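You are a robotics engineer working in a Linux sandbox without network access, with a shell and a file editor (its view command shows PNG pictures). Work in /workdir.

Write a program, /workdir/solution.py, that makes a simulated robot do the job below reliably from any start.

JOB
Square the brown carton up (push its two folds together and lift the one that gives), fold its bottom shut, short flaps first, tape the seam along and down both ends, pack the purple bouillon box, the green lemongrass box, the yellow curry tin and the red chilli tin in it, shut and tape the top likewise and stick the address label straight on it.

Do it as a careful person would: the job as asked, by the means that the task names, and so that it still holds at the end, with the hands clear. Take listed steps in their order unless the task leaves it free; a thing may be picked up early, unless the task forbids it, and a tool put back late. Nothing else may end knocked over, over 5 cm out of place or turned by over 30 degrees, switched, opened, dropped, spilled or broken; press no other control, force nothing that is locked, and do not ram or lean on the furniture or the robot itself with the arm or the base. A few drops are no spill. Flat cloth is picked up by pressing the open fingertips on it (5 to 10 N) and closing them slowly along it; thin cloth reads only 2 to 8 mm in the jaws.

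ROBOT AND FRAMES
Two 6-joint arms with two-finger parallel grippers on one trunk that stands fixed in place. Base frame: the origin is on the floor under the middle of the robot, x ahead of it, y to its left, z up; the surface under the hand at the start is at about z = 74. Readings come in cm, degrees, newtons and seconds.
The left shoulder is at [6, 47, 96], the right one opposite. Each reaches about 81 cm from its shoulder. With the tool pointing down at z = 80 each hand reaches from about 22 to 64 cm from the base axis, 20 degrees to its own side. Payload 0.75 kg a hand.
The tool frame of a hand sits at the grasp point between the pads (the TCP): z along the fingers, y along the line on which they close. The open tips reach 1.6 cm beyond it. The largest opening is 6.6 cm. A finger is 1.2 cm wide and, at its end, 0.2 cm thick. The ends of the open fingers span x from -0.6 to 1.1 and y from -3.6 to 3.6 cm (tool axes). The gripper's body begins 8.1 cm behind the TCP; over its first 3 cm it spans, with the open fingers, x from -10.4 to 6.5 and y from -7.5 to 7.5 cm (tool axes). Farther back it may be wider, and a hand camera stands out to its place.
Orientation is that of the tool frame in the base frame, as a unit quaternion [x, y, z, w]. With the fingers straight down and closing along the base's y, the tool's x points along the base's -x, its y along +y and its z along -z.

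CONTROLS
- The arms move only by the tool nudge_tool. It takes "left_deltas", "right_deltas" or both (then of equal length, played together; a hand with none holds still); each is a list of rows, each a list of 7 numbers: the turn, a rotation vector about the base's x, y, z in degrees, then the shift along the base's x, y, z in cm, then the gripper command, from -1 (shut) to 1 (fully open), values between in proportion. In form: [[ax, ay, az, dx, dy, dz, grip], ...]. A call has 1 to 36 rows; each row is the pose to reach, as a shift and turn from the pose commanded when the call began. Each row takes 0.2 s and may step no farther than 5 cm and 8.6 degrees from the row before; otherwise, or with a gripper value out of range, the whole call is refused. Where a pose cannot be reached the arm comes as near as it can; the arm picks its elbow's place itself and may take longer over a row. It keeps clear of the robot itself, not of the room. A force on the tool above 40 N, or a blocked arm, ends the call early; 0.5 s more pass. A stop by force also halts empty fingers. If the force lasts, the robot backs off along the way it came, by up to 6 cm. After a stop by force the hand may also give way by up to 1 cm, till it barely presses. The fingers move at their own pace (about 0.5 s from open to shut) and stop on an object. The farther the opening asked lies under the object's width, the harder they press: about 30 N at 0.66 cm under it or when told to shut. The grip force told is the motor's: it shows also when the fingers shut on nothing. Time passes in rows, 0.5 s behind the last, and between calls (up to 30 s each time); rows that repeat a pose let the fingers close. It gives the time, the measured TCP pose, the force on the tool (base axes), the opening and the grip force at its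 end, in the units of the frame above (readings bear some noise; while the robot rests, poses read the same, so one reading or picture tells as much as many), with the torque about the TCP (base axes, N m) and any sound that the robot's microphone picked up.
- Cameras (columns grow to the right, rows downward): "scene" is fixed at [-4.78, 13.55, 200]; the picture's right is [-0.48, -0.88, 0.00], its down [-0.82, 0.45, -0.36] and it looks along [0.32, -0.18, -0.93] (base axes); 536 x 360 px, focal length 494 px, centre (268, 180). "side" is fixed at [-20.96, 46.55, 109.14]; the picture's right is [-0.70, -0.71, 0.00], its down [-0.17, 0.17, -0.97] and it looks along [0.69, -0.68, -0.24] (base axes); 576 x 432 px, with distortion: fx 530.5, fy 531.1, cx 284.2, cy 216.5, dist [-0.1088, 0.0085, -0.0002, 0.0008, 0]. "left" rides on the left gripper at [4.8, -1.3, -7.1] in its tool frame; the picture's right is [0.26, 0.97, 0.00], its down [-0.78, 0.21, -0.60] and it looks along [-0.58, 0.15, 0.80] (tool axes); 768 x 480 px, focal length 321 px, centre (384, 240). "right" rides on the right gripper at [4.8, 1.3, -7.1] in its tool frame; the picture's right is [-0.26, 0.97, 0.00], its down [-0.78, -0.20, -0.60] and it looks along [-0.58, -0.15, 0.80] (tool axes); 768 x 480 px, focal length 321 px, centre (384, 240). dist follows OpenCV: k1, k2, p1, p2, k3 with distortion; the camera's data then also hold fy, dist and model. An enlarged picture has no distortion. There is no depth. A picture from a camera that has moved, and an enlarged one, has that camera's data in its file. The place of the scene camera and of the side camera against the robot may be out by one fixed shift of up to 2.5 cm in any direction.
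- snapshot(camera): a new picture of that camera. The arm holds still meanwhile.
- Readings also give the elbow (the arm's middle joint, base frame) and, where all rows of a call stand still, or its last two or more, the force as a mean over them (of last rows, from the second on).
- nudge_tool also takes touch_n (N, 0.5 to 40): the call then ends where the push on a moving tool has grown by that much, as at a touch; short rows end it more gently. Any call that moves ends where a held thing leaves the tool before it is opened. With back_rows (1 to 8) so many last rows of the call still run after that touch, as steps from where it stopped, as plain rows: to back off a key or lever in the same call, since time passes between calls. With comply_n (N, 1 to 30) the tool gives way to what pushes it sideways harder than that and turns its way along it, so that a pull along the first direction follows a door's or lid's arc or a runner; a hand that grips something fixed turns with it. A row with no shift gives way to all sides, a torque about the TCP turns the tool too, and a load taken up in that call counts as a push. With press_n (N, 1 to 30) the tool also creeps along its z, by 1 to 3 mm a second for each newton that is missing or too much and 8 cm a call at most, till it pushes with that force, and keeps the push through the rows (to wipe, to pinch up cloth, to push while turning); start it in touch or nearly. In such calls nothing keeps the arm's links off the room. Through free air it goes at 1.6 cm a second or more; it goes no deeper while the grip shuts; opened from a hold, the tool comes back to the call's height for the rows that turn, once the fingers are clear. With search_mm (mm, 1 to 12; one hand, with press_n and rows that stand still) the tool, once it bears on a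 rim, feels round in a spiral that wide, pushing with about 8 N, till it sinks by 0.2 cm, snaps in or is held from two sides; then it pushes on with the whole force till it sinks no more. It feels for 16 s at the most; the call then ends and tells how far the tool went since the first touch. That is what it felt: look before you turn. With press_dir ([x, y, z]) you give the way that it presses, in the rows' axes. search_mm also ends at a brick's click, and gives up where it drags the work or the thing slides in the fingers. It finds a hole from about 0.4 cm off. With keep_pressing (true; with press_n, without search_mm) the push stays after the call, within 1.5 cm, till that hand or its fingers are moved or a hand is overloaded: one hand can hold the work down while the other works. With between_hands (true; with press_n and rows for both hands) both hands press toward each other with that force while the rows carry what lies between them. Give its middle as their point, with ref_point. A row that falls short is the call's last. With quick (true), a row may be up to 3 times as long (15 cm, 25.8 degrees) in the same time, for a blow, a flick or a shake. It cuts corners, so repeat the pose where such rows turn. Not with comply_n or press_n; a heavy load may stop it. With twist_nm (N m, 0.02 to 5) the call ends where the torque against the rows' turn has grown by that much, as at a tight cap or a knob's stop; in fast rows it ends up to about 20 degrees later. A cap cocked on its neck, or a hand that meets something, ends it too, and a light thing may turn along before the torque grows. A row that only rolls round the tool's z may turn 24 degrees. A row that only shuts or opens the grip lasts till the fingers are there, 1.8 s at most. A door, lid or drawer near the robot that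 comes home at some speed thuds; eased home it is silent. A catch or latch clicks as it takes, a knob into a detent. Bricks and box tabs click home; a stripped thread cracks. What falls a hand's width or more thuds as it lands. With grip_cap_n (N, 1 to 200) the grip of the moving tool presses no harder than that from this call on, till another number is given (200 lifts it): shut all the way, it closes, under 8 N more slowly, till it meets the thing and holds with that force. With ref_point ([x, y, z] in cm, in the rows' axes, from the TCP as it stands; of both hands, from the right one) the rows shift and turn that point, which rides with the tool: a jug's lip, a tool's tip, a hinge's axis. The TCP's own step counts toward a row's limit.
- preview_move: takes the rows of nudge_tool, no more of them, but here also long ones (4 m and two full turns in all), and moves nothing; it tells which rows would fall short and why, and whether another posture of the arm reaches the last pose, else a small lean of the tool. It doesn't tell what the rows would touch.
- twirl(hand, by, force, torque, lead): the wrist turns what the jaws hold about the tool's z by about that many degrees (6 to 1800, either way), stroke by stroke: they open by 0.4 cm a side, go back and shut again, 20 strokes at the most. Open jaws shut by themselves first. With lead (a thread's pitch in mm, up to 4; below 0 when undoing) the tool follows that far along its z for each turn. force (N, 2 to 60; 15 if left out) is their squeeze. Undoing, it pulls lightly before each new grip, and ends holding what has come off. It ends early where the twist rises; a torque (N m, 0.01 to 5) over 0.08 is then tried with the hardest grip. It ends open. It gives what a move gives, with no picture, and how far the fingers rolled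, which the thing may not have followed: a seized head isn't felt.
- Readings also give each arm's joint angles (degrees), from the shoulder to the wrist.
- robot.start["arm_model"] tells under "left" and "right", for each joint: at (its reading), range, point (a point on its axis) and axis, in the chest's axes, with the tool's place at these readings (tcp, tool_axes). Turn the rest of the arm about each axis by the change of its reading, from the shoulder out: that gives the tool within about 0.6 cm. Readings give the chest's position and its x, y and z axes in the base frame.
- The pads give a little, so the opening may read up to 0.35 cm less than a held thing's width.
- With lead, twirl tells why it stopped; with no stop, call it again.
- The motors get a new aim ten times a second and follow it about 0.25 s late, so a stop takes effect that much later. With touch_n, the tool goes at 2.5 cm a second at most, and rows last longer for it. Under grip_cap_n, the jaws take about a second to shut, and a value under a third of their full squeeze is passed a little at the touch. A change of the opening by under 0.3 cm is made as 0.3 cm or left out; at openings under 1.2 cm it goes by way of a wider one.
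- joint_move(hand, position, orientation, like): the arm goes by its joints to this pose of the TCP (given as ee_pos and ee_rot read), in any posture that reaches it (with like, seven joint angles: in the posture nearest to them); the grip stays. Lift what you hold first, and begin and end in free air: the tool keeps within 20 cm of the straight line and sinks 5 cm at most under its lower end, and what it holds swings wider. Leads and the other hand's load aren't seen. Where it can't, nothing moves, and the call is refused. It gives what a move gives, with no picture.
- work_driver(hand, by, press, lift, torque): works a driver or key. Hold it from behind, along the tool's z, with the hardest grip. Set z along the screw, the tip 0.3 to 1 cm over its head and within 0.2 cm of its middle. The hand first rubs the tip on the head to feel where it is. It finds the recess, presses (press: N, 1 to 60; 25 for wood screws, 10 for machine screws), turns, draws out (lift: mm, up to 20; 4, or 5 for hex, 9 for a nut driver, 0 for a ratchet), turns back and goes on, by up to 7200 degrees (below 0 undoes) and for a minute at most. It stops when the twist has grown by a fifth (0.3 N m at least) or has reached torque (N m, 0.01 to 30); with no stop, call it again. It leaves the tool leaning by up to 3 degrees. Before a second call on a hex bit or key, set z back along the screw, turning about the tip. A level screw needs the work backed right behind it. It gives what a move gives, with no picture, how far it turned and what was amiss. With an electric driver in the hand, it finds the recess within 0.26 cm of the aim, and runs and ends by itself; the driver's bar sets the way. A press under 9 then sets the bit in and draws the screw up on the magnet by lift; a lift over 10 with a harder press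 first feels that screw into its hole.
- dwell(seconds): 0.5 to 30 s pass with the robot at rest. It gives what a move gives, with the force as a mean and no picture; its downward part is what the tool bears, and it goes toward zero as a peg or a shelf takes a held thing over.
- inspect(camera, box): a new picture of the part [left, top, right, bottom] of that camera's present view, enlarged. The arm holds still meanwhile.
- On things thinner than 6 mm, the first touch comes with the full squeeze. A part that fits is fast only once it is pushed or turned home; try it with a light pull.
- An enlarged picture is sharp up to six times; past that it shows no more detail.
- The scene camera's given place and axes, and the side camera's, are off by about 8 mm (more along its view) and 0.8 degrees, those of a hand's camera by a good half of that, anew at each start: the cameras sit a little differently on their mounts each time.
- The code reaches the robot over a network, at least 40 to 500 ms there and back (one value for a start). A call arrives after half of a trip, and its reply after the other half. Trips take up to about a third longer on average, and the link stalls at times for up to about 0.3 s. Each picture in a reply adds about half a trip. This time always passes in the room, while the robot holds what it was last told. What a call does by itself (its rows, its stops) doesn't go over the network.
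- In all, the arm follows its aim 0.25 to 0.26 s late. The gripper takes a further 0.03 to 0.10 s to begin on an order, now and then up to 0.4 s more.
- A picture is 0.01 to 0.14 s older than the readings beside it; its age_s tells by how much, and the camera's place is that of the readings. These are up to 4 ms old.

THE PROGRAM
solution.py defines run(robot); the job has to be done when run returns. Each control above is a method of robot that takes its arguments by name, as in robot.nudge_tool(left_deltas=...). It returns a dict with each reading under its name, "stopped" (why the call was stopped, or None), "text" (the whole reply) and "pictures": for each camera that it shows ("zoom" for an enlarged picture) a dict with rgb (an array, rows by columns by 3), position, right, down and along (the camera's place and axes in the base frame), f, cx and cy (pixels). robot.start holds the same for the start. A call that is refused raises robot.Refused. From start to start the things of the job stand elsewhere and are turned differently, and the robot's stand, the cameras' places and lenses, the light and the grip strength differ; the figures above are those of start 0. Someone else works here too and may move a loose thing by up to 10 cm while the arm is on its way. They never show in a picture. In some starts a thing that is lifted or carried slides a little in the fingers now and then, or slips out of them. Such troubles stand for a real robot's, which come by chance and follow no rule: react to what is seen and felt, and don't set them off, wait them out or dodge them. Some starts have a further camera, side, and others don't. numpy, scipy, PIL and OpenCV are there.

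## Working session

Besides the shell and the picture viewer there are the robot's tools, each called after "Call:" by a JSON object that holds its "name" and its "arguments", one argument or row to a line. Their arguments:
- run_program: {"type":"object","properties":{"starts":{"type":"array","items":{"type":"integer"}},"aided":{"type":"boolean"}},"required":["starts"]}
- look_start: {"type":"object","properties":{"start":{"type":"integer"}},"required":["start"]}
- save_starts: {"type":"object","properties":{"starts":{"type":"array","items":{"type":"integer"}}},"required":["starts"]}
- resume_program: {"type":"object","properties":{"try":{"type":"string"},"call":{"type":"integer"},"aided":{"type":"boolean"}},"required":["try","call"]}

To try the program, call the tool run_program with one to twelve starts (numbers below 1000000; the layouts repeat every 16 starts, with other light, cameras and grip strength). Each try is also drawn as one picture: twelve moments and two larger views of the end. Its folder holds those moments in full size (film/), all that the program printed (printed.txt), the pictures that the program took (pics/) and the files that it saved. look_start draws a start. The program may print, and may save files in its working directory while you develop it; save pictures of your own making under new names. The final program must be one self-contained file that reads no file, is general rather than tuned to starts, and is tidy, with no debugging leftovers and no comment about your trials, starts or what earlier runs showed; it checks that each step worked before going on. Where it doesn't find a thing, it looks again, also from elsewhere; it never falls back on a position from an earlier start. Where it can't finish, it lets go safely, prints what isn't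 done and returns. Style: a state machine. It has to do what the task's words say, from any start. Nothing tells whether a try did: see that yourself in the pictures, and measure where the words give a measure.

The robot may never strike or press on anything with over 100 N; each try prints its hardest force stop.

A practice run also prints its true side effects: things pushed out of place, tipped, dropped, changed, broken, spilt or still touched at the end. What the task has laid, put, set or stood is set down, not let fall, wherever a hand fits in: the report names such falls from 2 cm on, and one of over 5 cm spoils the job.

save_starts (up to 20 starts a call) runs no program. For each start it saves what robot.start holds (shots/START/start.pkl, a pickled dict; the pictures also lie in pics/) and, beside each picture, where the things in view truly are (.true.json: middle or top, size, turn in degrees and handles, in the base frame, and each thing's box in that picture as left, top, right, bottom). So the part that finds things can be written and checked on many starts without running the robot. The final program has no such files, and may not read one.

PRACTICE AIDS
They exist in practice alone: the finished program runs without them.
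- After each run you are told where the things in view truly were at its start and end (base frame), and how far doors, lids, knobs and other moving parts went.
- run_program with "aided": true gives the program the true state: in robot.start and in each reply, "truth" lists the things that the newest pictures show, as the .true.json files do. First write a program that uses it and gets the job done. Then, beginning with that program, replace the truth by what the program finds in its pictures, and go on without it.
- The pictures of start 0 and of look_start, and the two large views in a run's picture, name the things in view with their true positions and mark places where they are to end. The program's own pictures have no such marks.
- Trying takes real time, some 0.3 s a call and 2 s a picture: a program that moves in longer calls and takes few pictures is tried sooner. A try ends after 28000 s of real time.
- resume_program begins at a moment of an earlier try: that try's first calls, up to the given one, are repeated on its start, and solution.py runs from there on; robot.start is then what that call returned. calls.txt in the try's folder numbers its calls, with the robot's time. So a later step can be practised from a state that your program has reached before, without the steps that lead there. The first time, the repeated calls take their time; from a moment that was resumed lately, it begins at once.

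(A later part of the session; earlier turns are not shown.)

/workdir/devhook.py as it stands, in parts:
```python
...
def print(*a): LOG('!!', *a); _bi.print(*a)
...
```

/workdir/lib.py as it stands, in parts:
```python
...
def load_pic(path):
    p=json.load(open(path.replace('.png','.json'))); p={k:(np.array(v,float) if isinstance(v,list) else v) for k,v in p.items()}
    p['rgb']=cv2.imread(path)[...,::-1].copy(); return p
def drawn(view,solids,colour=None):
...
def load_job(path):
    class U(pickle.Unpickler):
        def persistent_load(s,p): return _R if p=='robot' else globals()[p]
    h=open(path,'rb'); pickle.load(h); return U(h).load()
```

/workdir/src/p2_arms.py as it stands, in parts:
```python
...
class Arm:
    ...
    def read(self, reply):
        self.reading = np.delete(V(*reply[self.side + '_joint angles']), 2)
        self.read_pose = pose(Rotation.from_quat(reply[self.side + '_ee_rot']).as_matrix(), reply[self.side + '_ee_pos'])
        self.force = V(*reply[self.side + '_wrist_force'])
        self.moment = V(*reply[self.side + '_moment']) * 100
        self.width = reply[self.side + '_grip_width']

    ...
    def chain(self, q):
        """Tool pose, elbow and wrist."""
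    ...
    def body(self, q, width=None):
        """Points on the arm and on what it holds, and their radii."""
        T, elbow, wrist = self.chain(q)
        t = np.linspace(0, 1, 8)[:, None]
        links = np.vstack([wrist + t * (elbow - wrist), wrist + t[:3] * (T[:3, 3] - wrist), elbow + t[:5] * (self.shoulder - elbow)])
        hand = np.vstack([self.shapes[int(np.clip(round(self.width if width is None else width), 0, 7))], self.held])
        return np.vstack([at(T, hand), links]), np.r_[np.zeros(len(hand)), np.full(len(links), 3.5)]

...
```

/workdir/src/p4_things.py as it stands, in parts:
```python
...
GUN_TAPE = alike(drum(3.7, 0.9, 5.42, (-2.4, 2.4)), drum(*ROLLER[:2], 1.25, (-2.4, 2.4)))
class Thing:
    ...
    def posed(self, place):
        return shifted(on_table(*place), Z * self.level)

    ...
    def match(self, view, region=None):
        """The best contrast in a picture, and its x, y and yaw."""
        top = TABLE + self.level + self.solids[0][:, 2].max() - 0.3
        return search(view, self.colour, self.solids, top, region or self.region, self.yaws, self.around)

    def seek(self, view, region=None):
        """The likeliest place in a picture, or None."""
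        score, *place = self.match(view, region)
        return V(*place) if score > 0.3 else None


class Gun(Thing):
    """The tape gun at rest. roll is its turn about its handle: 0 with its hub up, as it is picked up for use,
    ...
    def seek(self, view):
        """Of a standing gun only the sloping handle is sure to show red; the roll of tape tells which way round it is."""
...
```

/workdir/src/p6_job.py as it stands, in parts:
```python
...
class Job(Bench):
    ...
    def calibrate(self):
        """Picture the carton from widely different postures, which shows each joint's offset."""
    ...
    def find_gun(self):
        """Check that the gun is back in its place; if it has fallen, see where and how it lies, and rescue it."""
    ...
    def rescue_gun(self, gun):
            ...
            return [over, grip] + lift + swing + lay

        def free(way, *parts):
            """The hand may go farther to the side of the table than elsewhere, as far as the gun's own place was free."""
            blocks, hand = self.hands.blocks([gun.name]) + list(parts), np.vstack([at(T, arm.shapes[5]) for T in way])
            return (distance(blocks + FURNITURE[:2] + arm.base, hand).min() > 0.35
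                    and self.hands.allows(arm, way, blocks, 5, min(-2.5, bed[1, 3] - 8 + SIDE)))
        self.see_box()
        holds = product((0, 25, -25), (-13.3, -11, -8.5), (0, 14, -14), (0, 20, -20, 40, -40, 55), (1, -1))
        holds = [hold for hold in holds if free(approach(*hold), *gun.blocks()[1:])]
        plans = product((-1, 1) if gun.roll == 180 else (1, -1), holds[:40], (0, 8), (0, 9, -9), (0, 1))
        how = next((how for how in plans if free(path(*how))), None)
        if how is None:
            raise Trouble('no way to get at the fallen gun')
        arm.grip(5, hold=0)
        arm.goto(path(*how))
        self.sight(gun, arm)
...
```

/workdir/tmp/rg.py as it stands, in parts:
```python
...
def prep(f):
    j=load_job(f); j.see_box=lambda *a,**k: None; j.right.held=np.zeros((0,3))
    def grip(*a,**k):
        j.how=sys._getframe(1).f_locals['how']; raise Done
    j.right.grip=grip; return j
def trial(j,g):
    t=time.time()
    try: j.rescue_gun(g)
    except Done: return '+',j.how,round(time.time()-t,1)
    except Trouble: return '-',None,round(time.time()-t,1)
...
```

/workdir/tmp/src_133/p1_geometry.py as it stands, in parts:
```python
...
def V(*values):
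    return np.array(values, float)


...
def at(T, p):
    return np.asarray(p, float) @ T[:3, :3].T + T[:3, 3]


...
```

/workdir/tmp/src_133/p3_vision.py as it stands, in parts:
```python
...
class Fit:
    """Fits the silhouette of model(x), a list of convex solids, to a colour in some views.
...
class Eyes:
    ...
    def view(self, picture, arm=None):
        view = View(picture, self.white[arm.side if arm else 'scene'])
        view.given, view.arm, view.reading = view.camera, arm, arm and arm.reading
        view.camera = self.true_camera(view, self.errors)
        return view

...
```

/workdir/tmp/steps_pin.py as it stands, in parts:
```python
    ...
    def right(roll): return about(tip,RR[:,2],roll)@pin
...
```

View /workdir/tmp/m.png

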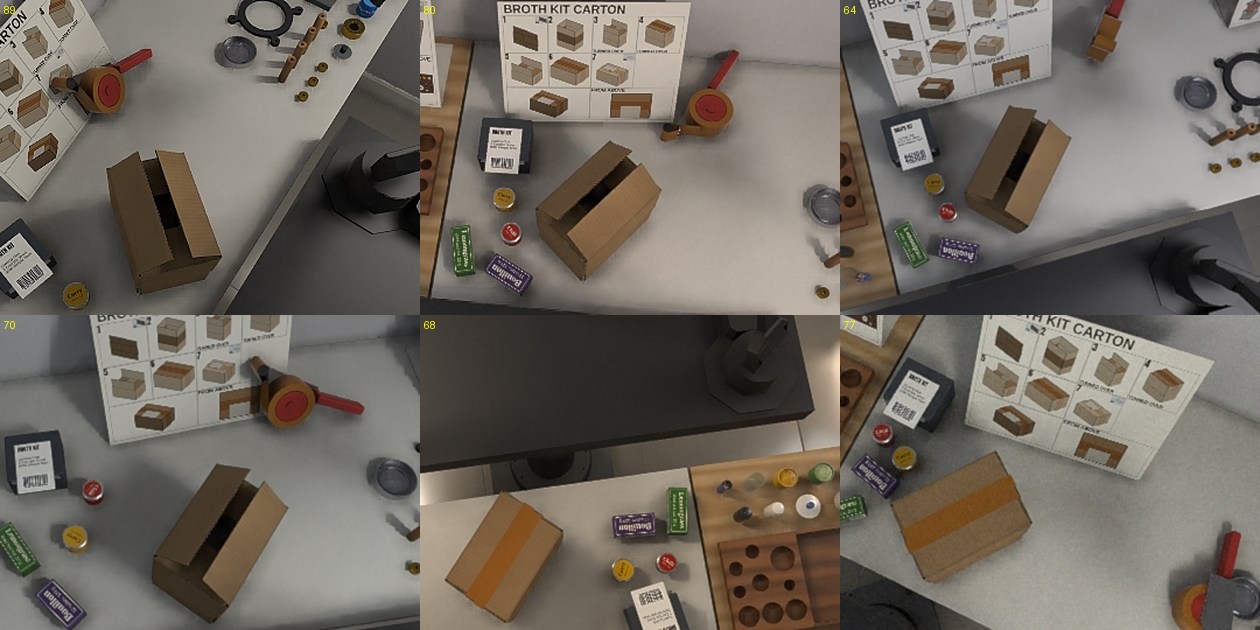

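```bash
cd /workdir && grep -n '^33 \|^32 \|^30 ' runs/134_start65/calls.txt | cut -c1-600; sed -n 28,36p runs/134_start65/calls.txt | cut -c1-420; grep -l 'force on the tool passed' runs/*/log.txt | while read f; do echo $f $(grep -m1 'force on the tool passed' $f | cut -c1-110); done | tail -12; ls runs/134_start65/pics | grep png | sed -n 14,24p | tr '\n' ' '; sed -n 60,150p src/p2_arms.py
```

```text
30:30 44.3 s joint_move
32:32 46.0 s snapshot
33:33 47.9 s joint_move
28 41.7 s dwell
29 42.1 s snapshot
30 44.3 s joint_move
31 45.6 s dwell
32 46.0 s snapshot
33 47.9 s joint_move
34 48.3 s inspect
35 48.8 s snapshot
36 49.4 s snapshot
runs/081_start17/log.txt 267 353s go:1877<experiment:1887 nudge R12 tip[62.1 -31.8 105.5] lag[-15 -7.1 0.5] a23 F[1 1 -6] w2.21 STOP st
runs/088_start17/log.txt 570 726s pack:1819 joint R0 tip[36.1 16.6 85.6] q[63 57 42 10 47 -7] STOP stopped (right hand): the force on t
runs/093_start32/log.txt 89 94s take:1137<make_room:1365 nudge L4 tip[44.3 1.1 77.9] lag[1.2 1.2 -2.6] a3 F[-5 5 4] w6.54 STOP stopped
runs/094_start36/log.txt 237 451s roll:1660<experiment:1982 nudge R5 tip[62.8 -33 95.8] lag[-1.5 2.4 5.9] a3 F[-12 1 -6] w2.16 M[19 -26
runs/100_start42/log.txt 334 556s hang_gun:1664 nudge R13 tip[61.3 -28.1 107 ] lag[-1.1 -0 5.8] a34 F[3 1 -3] w2.18 STOP stopped in row
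runs/100_start47/log.txt 506 786s short_flaps:1546 nudge L28 tip[33.2 -9 88.9] lag[1.4 2.3 -9.5] a16 F[2 -6 4] w6.53 STOP stopped in ro
runs/102_start33/log.txt 271 410s roll:1690<tape:1712 nudge R13 tip[61 -28.7 106.2] lag[-10.4 8.4 9.8] a33 F[-10 -0 -8] w2.19 M[7 -29 -
runs/105_start50/log.txt 665 899s short_flaps:1572 nudge R25 tip[48 -21.1 85.2] lag[-0.2 -1.3 -5.8] a4 F[-1 0 1] w5.70 STOP stopped in
runs/105_start61/log.txt 162 262s stand_up:1435 nudge R2 tip[36.7 -32.6 76.7] lag[0 -0.1 -0.6] a1 F[-5 -1 9] w6.46 STOP stopped in row
runs/123_start51/log.txt 725 1338s roll:1730<tape:1791 nudge R2 tip[24.6 3.9 88.6] lag[0.2 0.5 4 ] a2 F[-1 -1 -3] w2.38 M[17 12 -13] ST
runs/129_start87/log.txt 774 1064s stick_label:2031 nudge L3 tip[49 3.4 87 ] lag[-0.4 1.5 -5.4] a5 F[0 2 0] w3.50 STOP stopped in row 3
runs/134_start65/log.txt 33 48s park:1063<calibrate:1371 joint L0 tip[44.6 -12.6 100.9] q[51 41 54 40 36 135] STOP stopped (left hand):
036_left.png 040_left.png 042_zoom.png 043_left.png 044_right.png 051_scene.png 052_zoom.png 057_left.png 061_left.png 064_left.png 068_left.png 
    @property
    def tip(self):
        return at(self.pose, (0, 0, TIP))

    @property
    def lag(self):
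        return self.goal[:3, 3] - self.pose[:3, 3]

    def correction(self, reading, offset):
        return self.forward(reading + offset) @ inv(self.forward(reading))

    def chain(self, q):
        """Tool pose, elbow and wrist."""
        R = turn(Z, -self.sign * q[0]) @ turn(Y, q[1])
        elbow = self.shoulder + R @ V(6, 0, 30)
        R = R @ turn(Y, q[2] - 90)
        wrist = elbow + R[:, 0] * FOREARM
        R = R @ turn(X, -self.sign * q[3]) @ turn(Y, q[4]) @ turn(X, -self.sign * q[5])
        return pose(R @ TOOL_AXES, wrist + R[:, 0] * HAND), elbow, wrist

    def forward(self, q):
        return self.chain(q)[0]

    def postures(self, T):
        """Both wrist postures for a pose; out of reach the elbow lies beyond its limit."""
        w = T[:3, 3] - HAND * T[:3, 2] - self.shoulder
        d = np.clip(norm(w), 5, UPPER_ARM + FOREARM - 0.02)
        corner = lambda a, b, c: np.degrees(np.arccos((a * a + b * b - c * c) / (2 * a * b)))
        q1 = bearing((w[2], np.hypot(w[0], w[1]))) - corner(UPPER_ARM, d, FOREARM) - ELBOW_KINK
        q2 = 180 - corner(UPPER_ARM, FOREARM, d) + ELBOW_KINK
        R = (turn(Z, bearing(w)) @ turn(Y, q1 + q2 - 90)).T @ T[:3, :3] @ TOOL_AXES.T
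        bend = np.degrees(np.arccos(np.clip(R[0, 0], -1, 1)))
        return [V(-self.sign * bearing(w), q1, q2, -self.sign * bearing((-f * R[2, 0], f * R[1, 0])), f * bend,
                  -self.sign * bearing((f * R[0, 2], f * R[0, 1]))) for f in (1, -1)]

    def margin(self, q):
        """Degrees to the nearest joint limit or to the straight wrist."""
        q = q - self.offset
        return min((q - LIMITS[:, 0]).min(), (LIMITS[:, 1] - q).min(), abs(q[4]) - 6)

    def track(self, poses, q):
        """The joint angles that carry on from q through the poses."""
        out = []
        for T in poses:
            q = q + min((wrap(p - q) for p in self.postures(T)), key=lambda d: np.abs(d).sum())
            out.append(q)
        return out

    def plan(self, path):
        """The margin and the first joint angles of the best posture for a path."""
        poses = dense(path)
        ways = [(min(map(self.margin, self.track(poses, q))), q) for q in self.postures(path[0])]
        return max(ways, key=lambda w: min(w[0], 10) - np.abs(w[1] - self.q).sum() / 200)

    def choose(self, options, path_of):
        """Of several options the one whose path is followed best."""
        def worth(option):
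            path = path_of(option)
            margin, q = self.plan(path)
            room = distance(FURNITURE[1:], np.vstack([at(T, self.shapes[-1]) for T in path])).min()
            return min(margin, 12) + 4 * min(room - 1, 0) - np.abs(q - self.q).sum() / 100
        return max(options, key=worth)

    def look_pose(self, eye, target, up):
        """The tool pose that sets the camera at eye, looking at target."""
        R = aim(target - eye, up) @ aim(V(-0.58, 0.15 * self.sign, 0.8), X).T
        return pose(R, eye - R @ V(4.8, -1.3 * self.sign, -7.1))

    def body(self, q, width=None):
        """Points on the arm and on what it holds, and their radii."""
        T, elbow, wrist = self.chain(q)
        t = np.linspace(0, 1, 8)[:, None]
        links = np.vstack([wrist + t * (elbow - wrist), wrist + t[:3] * (T[:3, 3] - wrist), elbow + t[:5] * (self.shoulder - elbow)])
        hand = np.vstack([self.shapes[int(np.clip(round(self.width if width is None else width), 0, 7))], self.held])
        return np.vstack([at(T, hand), links]), np.r_[np.zeros(len(hand)), np.full(len(links), 3.5)]

    def lead(self, path):
        """Commands that carry the joints through their dead band onto the wanted poses."""
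        track, out = self.track([self.goal] + path, self.q), []
        for before, q in zip(track, track[1:]):
            self.way = np.clip(self.way + (q - before)[:3] / 0.08, -1, 1)
            T = self.forward(q - self.offset + np.r_[self.slack[:, 0] + self.slack[:, 1] * self.way, 0, 0, 0])
            last = out[-1] if out else self.command
            out.append(blend(last, T, 1 / max(1, *gap(last, T) / (4.9, 8.4))))
        return out

    def learn(self, before):
        """Update sag and dead band from where a free move came to rest."""
        now = self.postures(self.read_pose)[0]
        miss = self.postures(self.command)[0] - now
```

```bash
cd /workdir && grep -A14 '^33 48s' runs/134_start65/log.txt | cut -c1-200; grep '^2[0-9] .*joint\|^1[0-9] .*joint' runs/134_start65/log.txt | cut -c1-120; cat > tmp/c.py <<'EOF'
from lib import *
j=load_job(sorted(glob.glob('runs/134_start65/job_*calibrate.pkl'))[0]); a=j.left
for q in ((56,50,53,48,40,147),(51,41,54,40,36,135)):
    T,e,w=a.chain(V(*q)); P,r=a.body(V(*q)); H=P[r==0]; print(T[:3,3],e,w,H.min(0),H.max(0), T[:3,2])
print(j.right.chain(j.right.q))
EOF
PYTHONPATH=.:$PYTHONPATH python3 tmp/c.py; python3 - <<'EOF'
from PIL import Image
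d='/workdir/runs/134_start65/pics/'
a=Image.open(d+'042_zoom.png').convert('RGB'); b=Image.open(d+'043_left.png').convert('RGB').resize((576,360))
m=Image.new('RGB',(1112,360)); m.paste(a,(0,0)); m.paste(b,(536,0)); m.save('/workdir/tmp/m.png')
EOF
```

```text
33 48s park:1063<calibrate:1371 joint L0 tip[44.6 -12.6 100.9] q[51 41 54 40 36 135] STOP stopped (left hand): the force on the tool passed its limit at 49 N (the readings are from after the stop); th
    calibrate:1371 park:1063 travel:370 <genexpr>:370 <genexpr>:370 swing:365
34 48s inspe scene
35 48s snaps left
36 48s snaps right
      truth front[ 32.5 -17.5  74.2] yaw -98.0 tilt 0  sq2
!! calibrate: stopped (left hand): the force on the tool passed its limit at 49 N (the readings are from after the stop); the commanded pose is now the measured one
37 51s clear:1326<let_go:1334 nudge R2 tip[32.7 -69.4 104.7] lag[0 0 0] a0 F[1 -1 1] w6.59
38 52s clear:1326<let_go:1334 nudge L2 tip[42.8 -14 102.4] lag[0.8 0.8 -1.1] a1 F[-5 6 -2] w6.59
39 54s park:1063<let_go:1334 joint L0 tip[63.1 11.8 116 ] q[29 23 64 20 25 125]
40 56s park:1063<let_go:1334 joint L0 tip[33.2 69 104.9] q[-40 -24 119 2 52 -1]
== survey at call 40 t 56 cpu 3
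41 56s views:1076<survey:1344 snaps scene
42 56s survey:1348 inspe scene
    fit 042_011 card share 0.98 n 248
12 19s calibrate:1368 joint L0 tip[24.2 -13.2 97 ] q[87 37 64 -53 58 -78]
15 23s calibrate:1368 joint L0 tip[25.9 -19 94 ] q[86 58 34 -53 66 -120]
18 27s calibrate:1368 joint L0 tip[41.5 -1.1 99.5] q[52 27 66 4 57 -108]
21 32s calibrate:1368 joint L0 tip[35.5 -1.8 103.3] q[37 39 64 76 86 39]
24 36s calibrate:1368 joint L0 tip[41.7 0.1 99.7] q[42 19 104 109 32 75]
27 40s calibrate:1368 joint L0 tip[40.8 -0.7 99 ] q[44 19 93 61 31 151]
[ 36.7  -15.6   92.11] [ 21.01  24.75 110.69] [ 37.35   0.52 103.94] [ 28.96 -18.17  88.52] [ 44.91   4.65 107.54] [-0.03 -0.81 -0.59]
[ 43.82 -11.71 101.71] [ 21.24  28.19 114.7 ] [ 40.04   4.96 112.09] [ 33.97 -14.25  96.45] [ 50.01   8.98 114.97] [ 0.19 -0.83 -0.52]
(array([[ -0.64,   0.64,   0.42,  32.22],
       [  0.53,   0.77,  -0.35, -68.97],
       [ -0.55,   0.  ,  -0.83, 106.05],
       [  0.  ,   0.  ,   0.  ,   1.  ]]), array([  0.9 , -42.7 , 125.86]), array([ 23.72, -61.92, 122.72]))
```

View /workdir/tmp/m.png

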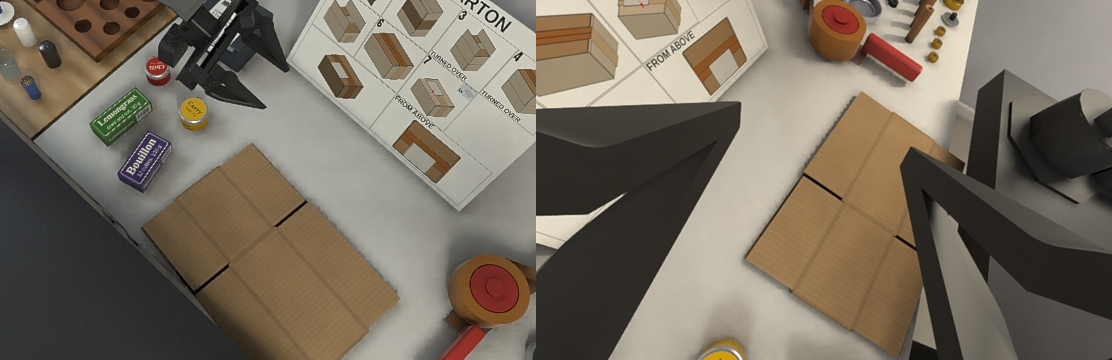

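```bash
cd /workdir && grep -A12 'TEST DROP' runs/134_start68/log.txt | grep 'fit' | cut -c1-100| head -2; grep -A14 'TEST DROP' runs/134_start77/log.txt | grep 'fit' | cut -c1-100| head -3; for s in 65 66 67 69; do echo $s; sed -n '/TEST DROP/,$p' runs/134_start$s/log.txt | grep 'fit.*red\|^==' | cut -c1-75 | tr -s ' ' | tr '\n' ';' | cut -c1-900; echo; done; cat > tmp/eg.py <<'EOF'
from lib import *
exec(open('tmp/rg.py').read().split('for run,')[0].split('\n',1)[1])
ims=[]
for s in (89,70,80,68):
    j=prep(sorted(glob.glob(f'runs/134_start{s}/job_*find_gun.pkl'))[0]); fs=sorted(glob.glob(f'runs/134_start{s}/pics/*.png'))
    k=[i for i,f in enumerate(fs) if 'scene' in f and 'zoom' in fs[min(i+1,len(fs)-1)]]
    k=k[-1] if s!=68 else k[-2]
    v=j.eyes.view(load_pic(fs[k])); z=j.eyes.view(load_pic(fs[k+1]))
    for roll in (0,180,-90):
        g=Gun(roll,(20,80,-68,-2),range(-180,180,4)); p=g.seek(v); sc=g.match(v)[0]
        if p is None: print(s,roll,None); continue
        fit=Fit([z],'red',lambda x: at(g.posed(x),g.solids),p,(1,1,5),12); g.place=fit.x
        print(s,roll,round(sc,2),fit.x,round(fit.share,2),fit.count,round(np.trace(fit.cov[:2,:2]),3),trial(j,g) if roll==-90 or fit.share>.5 else '')
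    ims.append(cv2.resize(drawn(z,list(at(g.posed(fit.x),g.solids))+list(at(g.posed(fit.x)@g.rest,GUN_TAPE)),None),(400,270)))
cv2.imwrite('tmp/m.png',np.vstack([np.hstack(ims[:2]),np.hstack(ims[2:])]))
EOF
sed -i 's/holds = product((0, 25, -25),/holds = product((0, 20, -20, 40, -40),/' src/p6_job.py; PYTHONPATH=.:$PYTHONPATH python3 tmp/eg.py
```

```text
    fit 274_061 red share 0.91 n 48 x[69.9 -52.6 -127.9] sd 0.10 | tin [47.1, 21.9, 75.8] 43.0 t0
    fit 275_062 card share 0.90 n 182 x[41.4 -14. -39.8 86.7 90. 90. 90. 90. 1.3 0.2 3. -1. ] sd 0.0
    fit 331_073 red share 0.61 n 70 x[50.9 -68.7 -171.9] sd 0.11 | tin [52.9, 10.4, 75.8] -53.0 t0 |
    fit 332_074 card share 0.61 n 190 x[40.8 -15.7 -34.8 86. 90. 90. 90. 90. 6.1 1.4 -5.4 -1.2] sd 0
    fit 333_075 card share 0.63 n 340 x[40.7 -15.7 -34.9 85.9 90. 90. 90. 90. 6.1 0.8 -5.4 -1.2] sd 
65
== find_gun at call 331 t 548 cpu 15; fit 333_076 red share 0.71 n 39 x[32.3 -47. 24.7] sd 0.10 | tin [45.0, ; fit 338_078 red share 0.81 n 85 x[32.9 -47. 25.2] sd 0.10 | tin [45.0, ;== find_gun at call 346 t 587 cpu 16; fit 349_079 red share 0.94 n 102 x[46.5 -54.1 7.6] sd 0.05 | tin [45.0,;== check_tape at call 347 t 590 cpu 17;== turn_over at call 360 t 609 cpu 17;

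66
== find_gun at call 262 t 428 cpu 17; fit 266_064 red share 0.51 n 36 x[73.3 -51.6 -142.5] sd 0.15 | tin [46.; fit 266_065 red share 0.41 n 13 x[72.2 -48.7 -172. ] sd 0.41 | tin [46.;== check_tape at call 273 t 444 cpu 20;== turn_over at call 284 t 459 cpu 20;

67
== find_gun at call 258 t 340 cpu 17; fit 260_063 red share 0.88 n 114 x[66.8 -41.2 100.1] sd 0.06 | tin [44.; fit 265_065 red share 0.88 n 46 x[66.7 -41.1 99.5] sd 0.28 | tin [44.7,; fit 266_066 red share 0.79 n 138 x[66.7 -41.2 99.7] sd 0.06 | tin [44.7;== find_gun at call 273 t 374 cpu 18; fit 276_067 red share 0.81 n 108 x[38.6 -42.8 -12.1] sd 0.05 | tin [44.;== hold_shut at call 274 t 376 cpu 18;== fetch_gun at call 281 t 385 cpu 19; fit 285_070 red share 0.84 n 112 x[38.6 -42.8 -12. ] sd 0.05 | tin [44.; fit 288_071 red share 0.94 n 97 x[38.6 -42.8 -11.6] sd 0.07 | tin [44.7;== hang_gun at call 292 t 402 cpu 19;== tape at call 302 t 411 cpu 19;== return_gun at call 334 t 461 cpu 20;== find_gun at call 341 t 483 cpu 20; fit 344_078 red share 0.85 n 114 x[39.2 -43.2 -11.7] sd 0.05 | tin [44.;== check_tape at call 342 t 486 cpu 21;== turn_over at call 355 t 499 cpu 21;

69
== find_gun at call 255 t 363 cpu 15; fit 257_062 red share 0.27 n 37 x[61.3 -44.1 -96.4] sd 0.11 | tin [36.5; fit 258_063 red share 0.86 n 59 x[61.3 -41.9 84. ] sd 0.14 | tin [36.5,; fit 263_065 red share 0.96 n 47 x[61.1 -42. 85. ] sd 0.23 | tin [36.5, ;== find_gun at call 270 t 400 cpu 21; fit 273_066 red share 0.91 n 126 x[41.9 -45.5 17.2] sd 0.05 | tin [36.5;== hold_shut at call 271 t 402 cpu 21;== fetch_gun at call 278 t 412 cpu 22; fit 282_069 red share 0.88 n 114 x[41.9 -45.5 16.6] sd 0.05 | tin [36.5; fit 285_070 red share 0.96 n 89 x[41.9 -45.6 16.8] sd 0.07 | tin [36.5,;== hang_gun at call 289 t 432 cpu 22;== tape at call 299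 t 443 cpu 23;== return_gun at call 331 t 495 cpu 23;== find_gun at call 337 t 519 cpu 23; fit 340_077 red share 0.89 n 122 x[42. -45.5 17. ] sd 0.05 | tin [36.5,;== check_tape at call 338 t 522 cpu 24;== turn_over at call 351 t 536 cpu 24;

89 0 0.61 [ 69.4  -39.52  81.53] 0.2 24 0.027 
89 180 0.47 [  65.05  -56.14 -111.29] 0.26 30 0.05 
89 -90 0.63 [ 69.53 -40.13  91.99] 0.32 21 0.049 ('+', (-1, (-20, -8.5, 0, 20, 1), 0, 0, 0), 3.3)
70 0 0.64 [ 69.72 -42.43  75.83] 0.22 31 0.017 
70 180 0.48 [  63.59  -57.98 -117.69] 0.35 33 0.043 
70 -90 0.65 [ 71.28 -42.28  82.36] 0.49 37 0.027 ('+', (1, (-20, -8.5, 0, 20, -1), 0, 0, 0), 0.6)
80 0 0.8 [ 74.88 -41.12 152.21] 0.88 73 0.003 ('-', None, 0.3)
80 180 0.49 [ 75.15 -37.46 153.63] 0.29 21 0.739 
80 -90 0.61 [ 74.73 -40.06 155.67] 0.42 13 0.083 ('-', None, 0.3)
68 0 None
68 180 0.34 [  70.3   -52.73 -127.97] 0.9 46 0.01 ('-', None, 0.3)
68 -90 0.31 [ 78.22 -48.08  31.11] 0.2 12 0.178 ('+', (1, (-20, -8.5, 0, 20, 1), 0, 0, 0), 0.5)
```

View /workdir/tmp/m.png

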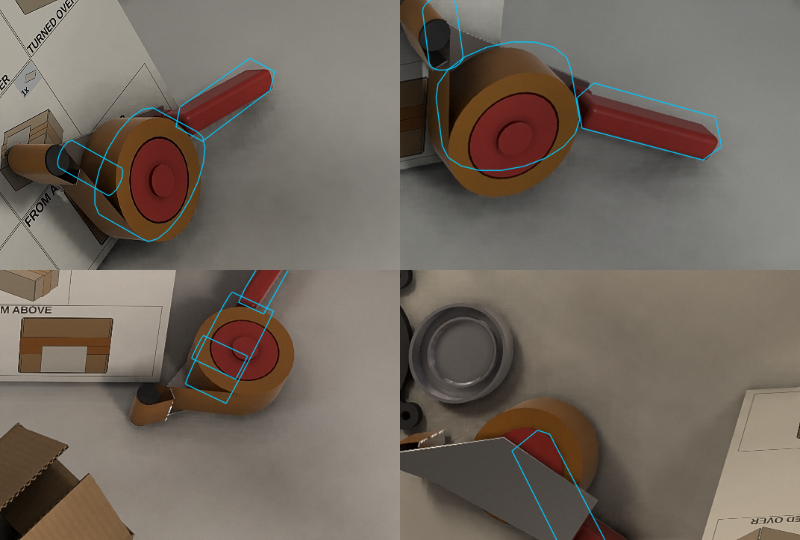

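```bash
cd /workdir && cat src/p4_things.py
```

```text
# -------------------------------------------------------------------- things

BOARD, FLAP = 0.35, 7.55
FRONT, RIGHT, BACK, LEFT = range(4)
HALVES = 11, 7.5, 11, 7.5
CUBE = grid((0, 1), (0, 1), (0, 1))
ROLLER, HANDLE = V(14.15, -5.05, 0), V(-4.8, -1.8, 0)
GUN_LEVEL = 2.9


def carton_solids(square, upper, lower):
    """Walls and flaps in the front wall's frame: x along it, y from the upper flaps to the lower ones, z inward.
    square is the angle between the walls; a flap's angle is 0 when open and 90 when shut."""
    across, corner, out = V(cosd(square), 0, sind(square)), V(-11, 0, BOARD / 2), []
    for k, (d, length) in enumerate(((X, 22), (across, 15), (-X, 22), (-across, 15))):
        outward, half = V(d[2], 0, -d[0]), (5.1, 4.72)[k % 2]
        out.append(corner - Y * half + CUBE @ np.array([d * length, Y * 2 * half, outward * BOARD]))
        for end, a in ((-Y, upper[k]), (Y, lower[k])):
            along, face = end * cosd(a) - outward * sind(a), outward * cosd(a) + end * sind(a)
            hinge = corner + end * half + (outward - face) * BOARD / 2 + d * BOARD
            out.append(hinge + CUBE @ np.array([d * (length - 2 * BOARD), along * FLAP, face * BOARD]))
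        corner = corner + d * length
    return np.array(out)


def alike(*solids):
    """The solids with equally many corners."""
    return np.array([np.resize(S, (max(map(len, solids)), 3)) for S in solids])


FLAT_CARTON = carton_solids(2, [0] * 4, [0] * 4) + Z * BOARD / 2
GUN_RED = alike(drum(3.7, 0.9, 3.7, (2.4, 2.6)), grid((-15.3, -2.4), (-2.85, -0.75), (-1.5, 1.5)))
RED_BESIDE_PLATE = GUN_RED.clip([[(-99, 2.2, -9)], [(-99, -9, -9)]], [[(99, 9, 9)], [(-3.8, 9, 9)]]) * (1, 1, -1)
GUN_TAPE = alike(drum(3.7, 0.9, 5.42, (-2.4, 2.4)), drum(*ROLLER[:2], 1.25, (-2.4, 2.4)))


class Thing:
    """Something rigid that lies on the table. place is its x, y and yaw, once it has been seen.
    extents are the blocks that it takes up; region and yaws tell where it is sought."""

    def __init__(self, name, colour, solids, extents, region, yaws, around=None):
        self.name, self.colour, self.solids, self.extents = name, colour, solids, extents
        self.region, self.yaws, self.around, self.place, self.level = region, yaws, around, None, 0.0

    def posed(self, place):
        return shifted(on_table(*place), Z * self.level)

    @property
    def pose(self):
        return self.posed(self.place)

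    @property
    def points(self):
        return at(self.pose, self.solids).reshape(-1, 3)

    def blocks(self, place=None):
        return [block(self.posed(self.place if place is None else place), *extent) for extent in self.extents]

    def fit(self, views, place, spread=0.8, reach=12, least=0.55):
        """Refine a place; tells whether the thing is there, with at least that share of its rim."""
        spread = spread, spread, 5 * spread if len(self.yaws) > 1 else 1e-3
        fit = Fit(views, self.colour, lambda x: at(self.posed(x), self.solids), place, spread, reach)
        found = fit.share > least and fit.count > 14 and np.trace(fit.cov[:2, :2]) < 0.06
        if found:
            self.place = fit.x
        return found

    def match(self, view, region=None):
        """The best contrast in a picture, and its x, y and yaw."""
        top = TABLE + self.level + self.solids[0][:, 2].max() - 0.3
        return search(view, self.colour, self.solids, top, region or self.region, self.yaws, self.around)

    def seek(self, view, region=None):
        """The likeliest place in a picture, or None."""
        score, *place = self.match(view, region)
        return V(*place) if score > 0.3 else None


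class Gun(Thing):
    """The tape gun at rest. roll is its turn about its handle: 0 with its hub up, as it is picked up for use,
    180 with its plate up, and -90 when it stands on the tape and the end of the handle."""

    def __init__(self, roll, region, yaws):
        red, rise, level = {0: (GUN_RED, 0, GUN_LEVEL), 180: (RED_BESIDE_PLATE, 0, GUN_LEVEL), -90: (GUN_RED[1:], 21.5, 4.9)}[roll]
        self.roll, self.standing, self.rest = roll, rise > 0, pose(turn(Y, -rise) @ turn(X, roll), Z * level)
        extents = ((-15.4, -2), (-3, -0.6), (-1.7, 1.7)), ((-1.8, 9.2), (-4.6, 6.4), (-3, 3.1), 5.5), ((-3, 15.4), (-6.3, -1), (-3, 2.6))
        super().__init__('tape gun', 'red', at(self.rest, red), extents, region, yaws)

    def blocks(self):
        return [block(self.pose @ self.rest, *extent) for extent in self.extents]

    def seek(self, view):
        """Of a standing gun only the sloping handle is sure to show red; the roll of tape tells which way round it is."""
        place = super().seek(view)
        if place is None or not self.standing:
            return place
        middle = pose(p=self.solids[0].mean(0) * (1, 1, 0))
        about = lambda place, x, y, yaw: place_of(on_table(*place) @ middle @ pose(turn(Z, yaw), (x, y, 0)) @ inv(middle))
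        place = likeliest([view], 'tape', lambda x: at(self.posed(x) @ self.rest, GUN_TAPE), [place, about(place, 0, 0, 180)])
        near = product(range(-3, 4), range(-3, 4), range(-20, 21, 5))
        return likeliest([view], 'red', lambda x: at(self.posed(x), self.solids), [about(place, *d) for d in near])


class Good(Thing):
    """One of the things to pack; row is its side of the carton."""

    def __init__(self, name, colour, size, row):
        length, self.width, self.height = size
        self.row, self.round, r = row, length == self.width, self.width / 2
        extent = (-length / 2, length / 2), (-r, r), (0, self.height)
        if self.round:
            solids = alike(drum(0, 0, r - 0.3, (self.height - 0.05, self.height)), drum(0, 0, r - 0.12, (0, self.height - 0.9)))
            self.hull = drum(0, 0, r, extent[2])
        else:
            solids, self.hull = alike(grid(*extent)), grid(*extent, 4)
        super().__init__(name, colour, solids, [extent + (r * self.round,)], (18, 68, -34, 36), [0] if self.round else range(0, 180, 6))

    def grasp(self, side, lean, off=0.0, roll=0.0):
        """Tool pose in the thing's frame; the hand leans toward the given side, where its camera is, and rolls across it."""
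        return pose(turn(Z, side)) @ tip_pose(turn(X, roll) @ aim(tilt(-X, lean), X), V(off, roll / 70, self.height - 2.5 + abs(roll) / 25))

    def sides(self, step):
        return range(0, 360, step if self.round else 180)


def new_things():
    """The goods in the order of packing, the flat carton, the tape gun and the label on its feeder."""
    goods = [Good('purple bouillon box', 'purple', (9.8, 5.0, 3.2), 1), Good('green lemongrass box', 'green', (11.0, 4.4, 3.4), -1),
             Good('yellow curry tin', 'yellow', (5.2, 5.2, 3.8), 1), Good('red chilli tin', 'red', (4.6, 4.6, 3.6), -1)]
    flat = Thing('carton', 'card', FLAT_CARTON, [((-11.4, 26.4), (-12.7, 12.7), (0, 1.4))], (22, 62, -36, 10), range(-150, -28, 4))
    gun = Gun(0, (26, 72, -68, -20), range(-80, 81, 4))
    paper, feeder = ((-5.7, 5.7), (-3.8, 3.8), (7.48, 7.52)), ((-3.4, 8.5), (-6, 6), (0, 7.5))
    overhang = (-6, 0), (-4.1, 4.1), (5.4, 7.8)
    label = Thing('address label', 'paper', alike(grid(*paper)), [overhang, feeder], (42, 70, -4, 32), range(-50, 51, 4), [grid(*feeder)])
    return goods, flat, gun, label


class Box:
    """The erected carton, which stands on its open flaps or, once upright, on its taped bottom.
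    state holds its x, y and yaw, the angle between its walls and the angles of its upper and lower flaps.
    known names the upper flaps whose angle is certain: the short ones while untouched, and all once they are shut.
    Its frame lies on the table under its middle, with x along the seam to the right and y to the back."""

    def __init__(self, place, square, upright):
        self.name, self.upright, self.level = 'carton', upright, 5.25 if upright else 12.6
        self.state = np.r_[place, square, [0] * 4, [90 * upright] * 4].astype(float)
        self.top, self.known = self.level + 5.1 + BOARD, {LEFT, RIGHT}

    @property
    def pose(self):
        return on_table(*self.state[:3])

    @property
    def flaps(self):
        return self.state[4:8]

    def solids(self, state):
        T = on_table(*state[:3]) @ pose(np.column_stack([X, -Z, Y]), Z * self.level - 7.5 * heading(state[3]) - Y * BOARD / 2)
        return at(T, carton_solids(state[3], state[4:8], state[8:]))

    @property
    def points(self):
        return self.solids(self.state).reshape(-1, 3)

    def blocks(self):
        """The space within the walls, up to the highest flap, and the upper flaps."""
        x = 11 + BOARD + 7.5 * abs(cosd(self.state[3]))
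        return [block(self.pose, (-x, x), (-7.5 - BOARD, 7.5 + BOARD), (0, self.points[:, 2].max() - TABLE))] + [
            block(self.hinge(k) @ pose(turn(X, -self.flaps[k])), (-half, half), (-BOARD, 3 * (self.flaps[k] < 10)), (0, FLAP))
            for k, half in enumerate(HALVES)]

    def room_inside(self, points):
        """Clearance from the inner faces of the upper flaps and, with a margin as the hand could land on their rim, of the walls."""
        walls = [block(self.hinge(k), (-half, half), (-9, 0), (-10, 0)) for k, half in enumerate(HALVES)]
        flaps = [block(self.hinge(k) @ pose(turn(X, -self.flaps[k])), (-half, half), (-9, 0), (0, FLAP)) for k, half in enumerate(HALVES)]
        return min(distance(walls, points).min() - 0.6, distance(flaps, points).min())

    def hinge(self, k):
        """Frame in the middle of an upper flap's crease: y inward, z up."""
        across = heading(self.state[3])
        middle, inward = ((-7.5 * across, Y), (11 * X, np.cross(Z, across)), (7.5 * across, -Y), (-11 * X, np.cross(across, Z)))[k]
        return self.pose @ pose(np.column_stack([np.cross(inward, Z), inward, Z]), middle + Z * (self.level + (5.1, 4.72)[k % 2]))

    def short_flap_angle(self, k, views):
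        """The angle at which a short flap's free edge lies on the sharpest change from card to something else."""
        def contrast(view, card, a):
            edge = at(self.hinge(k), [on_flap(a, FLAP, -BOARD / 2, x) for x in range(-6, 7)])
            uv = view.pixel(edge)
            d = unit(uv[-1] - uv[0])[::-1] * (1, -1) * 0.55 * view.f / view.local(edge)[:, 2:]
            d *= np.sign(d[6] @ (view.pixel(self.hinge(k)[:3, 3]) - uv[6]))
            free = ((uv > 20) & (uv < view.size - 20)).all(1) & (sample(view.dark, uv + d) + sample(view.dark, uv - d) < 1.2)
            if free.sum() < 4:
                return 0.05
            uv, d = uv[free], d[free]
            on_card = np.minimum(sample(card, uv + d), sample(card, uv + 2 * d)) > 0.4
            steps = [np.median((sample(x, uv + d) - sample(x, uv - d)) * on_card) for x in (np.log(view.light), view.chroma)]
            return np.abs(steps).sum() * on_card.mean() ** 2
        cards = [view.tint('card') * (view.chroma < 0.8) for view in views]
        return max(range(-10, 108, 3), key=lambda a: sum(np.sqrt(contrast(*x, a)) for x in zip(views, cards)) * (1.1 if a > 82 else 1))

    def fit(self, views, least, wide=False):
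        """Refine the state by the carton's silhouette, of which at least that share must be found; wide looks far around."""
        state = self.state.copy()
        vary = lambda i, values: likeliest(views, 'card', self.solids, [state + np.eye(12)[i] * (x - state[i]) for x in values])
        for span in (12, 6, 3) if wide else ():
            for i, scale in ((0, 1), (1, 1), (2, 5), (0, 1), (1, 1), (2, 5)):
                state = vary(i, state[i] + scale * np.linspace(-span, span, 13))
        free = np.array([k not in self.known for k in range(-4, 8)])
        spread = np.r_[1, 1, 4, 2.5, [6] * 4, [0.5 if self.upright else 5] * 4]
        fit = Fit(views, 'card', self.solids, state, np.where(free, spread, 0.01), 24, 3.0)
        found = fit.share > least and fit.count > 50
        if found:
            self.state = fit.x
        return found


def on_flap(a, r, off=0.0, x=0.0):
    """In a hinge's frame: the point r from the crease and off above the outer face of a flap at the angle a."""
    return V(x, r * sind(a) - (BOARD + off) * cosd(a), r * cosd(a) + (BOARD + off) * sind(a))


def flap_pinch(a, camera, lean=0.0, r=5.3, x=0.0):
    """Tool pose round a flap, with the camera toward x (1) or -x (-1) and the hand leaning that way."""
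    return tip_pose(turn(X, -a) @ aim(tilt(-camera * X, lean), camera * X), on_flap(a, r, -BOARD / 2, x))


def fingertip(p, camera, out, lean=0.0, width=OPEN):
    """Tool pose with the inner fingertip at p, the hand tilted out over the wall."""
    R = aim(tilt(Y, out) * cosd(lean) - camera * X * sind(lean), camera * X)
    return tip_pose(R, p, np.sign(R[1, 1]) * (width / 2 + 0.1))


def give(a, most):
    """How far arm and carton yield while a flap is pushed through the angle a."""
    return Y * most * np.clip(a / 25, 0, 1) * max(0, cosd(a)) * (1 + a / 150)


def tuck(camera, first, out):
    """Rows of angle, tool pose and opening that push a short flap round and squeeze it to its wall."""
    rows = []
    for a in np.r_[np.arange(first, 90, 7.5), np.linspace(90, 161, 10)]:
        p = on_flap(a, np.interp(a, (90, 161), (5.6, 4.7)), 0.1, -1.5 * camera) + give(a, 1.0)
        t = np.interp(a, (0, 80, 161), (out, 22, 17))
        width = OPEN if a < 100 else min(OPEN, (p[1] + 0.3) / cosd(t))
        rows.append((a, fingertip(p, camera, t, np.interp(a, (50, 100), (0, 12)), width), width))
    return rows


def gun_pose(x, z, lean):
    """The hanging gun in the frame of the carton's top: its roller at x and z, its handle leaning to the left."""
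    along = tilt(X, lean)
    R = np.column_stack([along, np.cross(-Y, along), -Y])
    return pose(R, V(x, 0, z) - R @ ROLLER)
```

```bash
cd /workdir && grep -n "def \|^class " src/p5_bench.py src/p6_job.py && cat build.py
```

```text
src/p5_bench.py:5:class Bench:
src/p5_bench.py:8:    def __init__(self, robot):
src/p5_bench.py:18:    def loose(self):
src/p5_bench.py:21:    def note(self, thing):
src/p5_bench.py:24:    def park(self, *arms):
src/p5_bench.py:29:    def peek(self, arm, target, sides):
src/p5_bench.py:38:    def views(self, region, arms):
src/p5_bench.py:50:    def confirm(self, thing, view, place):
src/p5_bench.py:60:    def locate(self, things, arms):
src/p5_bench.py:68:    def sight(self, thing, arm):
src/p5_bench.py:76:    def see_box(self, *arms, needed=True):
src/p5_bench.py:87:    def grasps(self, good, arm, place, kinds, blocks=None):
src/p5_bench.py:96:    def can_hold(self, good, arm, T, blocks=None):
src/p5_bench.py:99:    def packing_grasps(self, good, place, blocks=None):
src/p5_bench.py:102:    def moving_grasps(self, good, arm, place, blocks=None):
src/p5_bench.py:106:    def packable(self, good, place, blocks=None):
src/p5_bench.py:109:    def later_blocks(self):
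src/p5_bench.py:117:    def gettable(self, good, place):
src/p5_bench.py:121:    def free_places(self, good, keep_clear):
src/p5_bench.py:134:    def plan_move(self, good, keep_clear, suits):
src/p5_bench.py:146:    def take(self, good, arm, K):
src/p5_bench.py:172:    def check_grip(self, good, arm):
src/p5_bench.py:177:    def release(self, good, arm):
src/p5_bench.py:181:    def set_down(self, good, arm, K, place):
src/p5_bench.py:192:    def move_good(self, good, arm, K, place):
src/p5_bench.py:197:    def move_aside(self, good, keep_clear):
src/p5_bench.py:206:    def bring_in_reach(self, good):
src/p5_bench.py:233:    def box_place_away_from(self, good):
src/p5_bench.py:241:    def no_plan(self, why):
src/p6_job.py:11:class Job(Bench):
src/p6_job.py:18:    def __init__(self, robot):
src/p6_job.py:23:    def run(self, state='survey'):
src/p6_job.py:41:    def let_go(self):
src/p6_job.py:43:        def clear(arm):
src/p6_job.py:60:    def survey(self):
src/p6_job.py:72:    def calibrate(self):
src/p6_job.py:96:    def take_stock(self):
src/p6_job.py:108:    def scoop_pose(T, v, z):
src/p6_job.py:112:    def raising(T, table, *stages):
src/p6_job.py:117:    def scoop_path(self, T):
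src/p6_job.py:120:    def holding_down(self, T, blocks):
src/p6_job.py:130:    def sweep(self, place):
src/p6_job.py:135:    def in_the_way(self, blocks):
src/p6_job.py:138:    def scoop_place(self):
src/p6_job.py:171:    def make_room(self):
src/p6_job.py:201:    def stand_up(self):
src/p6_job.py:244:    def square(self):
src/p6_job.py:253:        def post(angle, off=0.0):
src/p6_job.py:281:    def pinch_flap(self, arm, k, x, leans, goal=None, angles=()):
src/p6_job.py:298:    def slide_box(self, goal):
src/p6_job.py:309:    def carry_box(self, goal):
src/p6_job.py:313:        def path(arm, lean, camera):
src/p6_job.py:330:    def centre_box(self):
src/p6_job.py:336:    def short_flaps(self):
src/p6_job.py:400:    def long_flaps(self):
src/p6_job.py:406:        def front(a, off=0.1):
src/p6_job.py:410:        def back(p, roll, width):
src/p6_job.py:451:    def check_shut(self):
src/p6_job.py:459:    def gun_lift(self, home):
src/p6_job.py:471:    def fetch_gun(self):
src/p6_job.py:492:    def hang_gun(self):
src/p6_job.py:512:    def with_gun(self, x, z, lean, push=0.0):
src/p6_job.py:518:    def see_gun(self, swivels=(0, -3, 3)):
src/p6_job.py:531:    def roll(self, *waypoints, borne=False, cm=0.6, deg=3):
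src/p6_job.py:538:    def hear(self, sound, otherwise):
src/p6_job.py:542:    def dab(self, x, z, lean, push):
src/p6_job.py:551:    def stick(self, x, levels, lean, pushes):
src/p6_job.py:573:    def tape(self):
src/p6_job.py:609:    def gun_bed(self):
src/p6_job.py:613:    def lay_gun(self):
src/p6_job.py:631:    def return_gun(self):
src/p6_job.py:637:    def find_gun(self):
src/p6_job.py:655:    def rescue_gun(self, gun):
src/p6_job.py:661:        def approach(roll, x, twist, lean, camera):
src/p6_job.py:666:        def path(flip, hold, short, skew, round_about):
src/p6_job.py:679:        def free(way, *parts):
src/p6_job.py:708:    def check_tape(self):
src/p6_job.py:726:    def hold_shut(self):
src/p6_job.py:742:    def turn_over(self):
src/p6_job.py:747:        def clasp(arm, middle, line, roll, pitch, press):
src/p6_job.py:753:        def legs(way):
src/p6_job.py:772:    def open_top(self):
src/p6_job.py:796:    def packing_path(self, good, K, facing, roll):
src/p6_job.py:807:    def pack(self):
src/p6_job.py:822:        def worth(how):
src/p6_job.py:848:    def floor_for(self, good):
src/p6_job.py:851:    def find_inside(self, good, arm, glance=False):
src/p6_job.py:870:    def clear_of_box(self, path):
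src/p6_job.py:885:    def stick_label(self):
src/p6_job.py:923:    def check_label(self):
src/p6_job.py:935:def run(robot):
"""python3 build.py [final | key=value ...]"""
import sys,glob,re
src=''.join(open(f).read() for f in sorted(glob.glob('/workdir/src/p*.py')))
if sys.argv[1:]!=['final']:
    DEV={}
    for a in sys.argv[1:]:
        k,v=a.split('=',1)
        try: DEV[k]=eval(v) if k!='fix' else v
        except (NameError,SyntaxError): DEV[k]=v
    job=src[src.index('class Job(Bench)'):]
    states=sorted(n for n in set(re.findall(r"'(\w+)'",job)) if f'    def {n}(self):' in job)
    extra=open(f'/workdir/tmp/{DEV["x"]}.py').read()+'\nJob.experiment=experiment\n' if 'x' in DEV else ''
    if extra: states.append('experiment'); DEV['then']='experiment'
    src+='\n'+extra+f'\n\nDEV = {DEV!r}\nDEV_STATES = {states!r}\n'+open('/workdir/devhook.py').read()
    print(DEV,len(states),'states')
compile(src,'solution.py','exec'); open('/workdir/solution.py','w').write(src)
import runpy,os; os.chdir('/workdir/tmp'); runpy.run_path('/workdir/solution.py')
```

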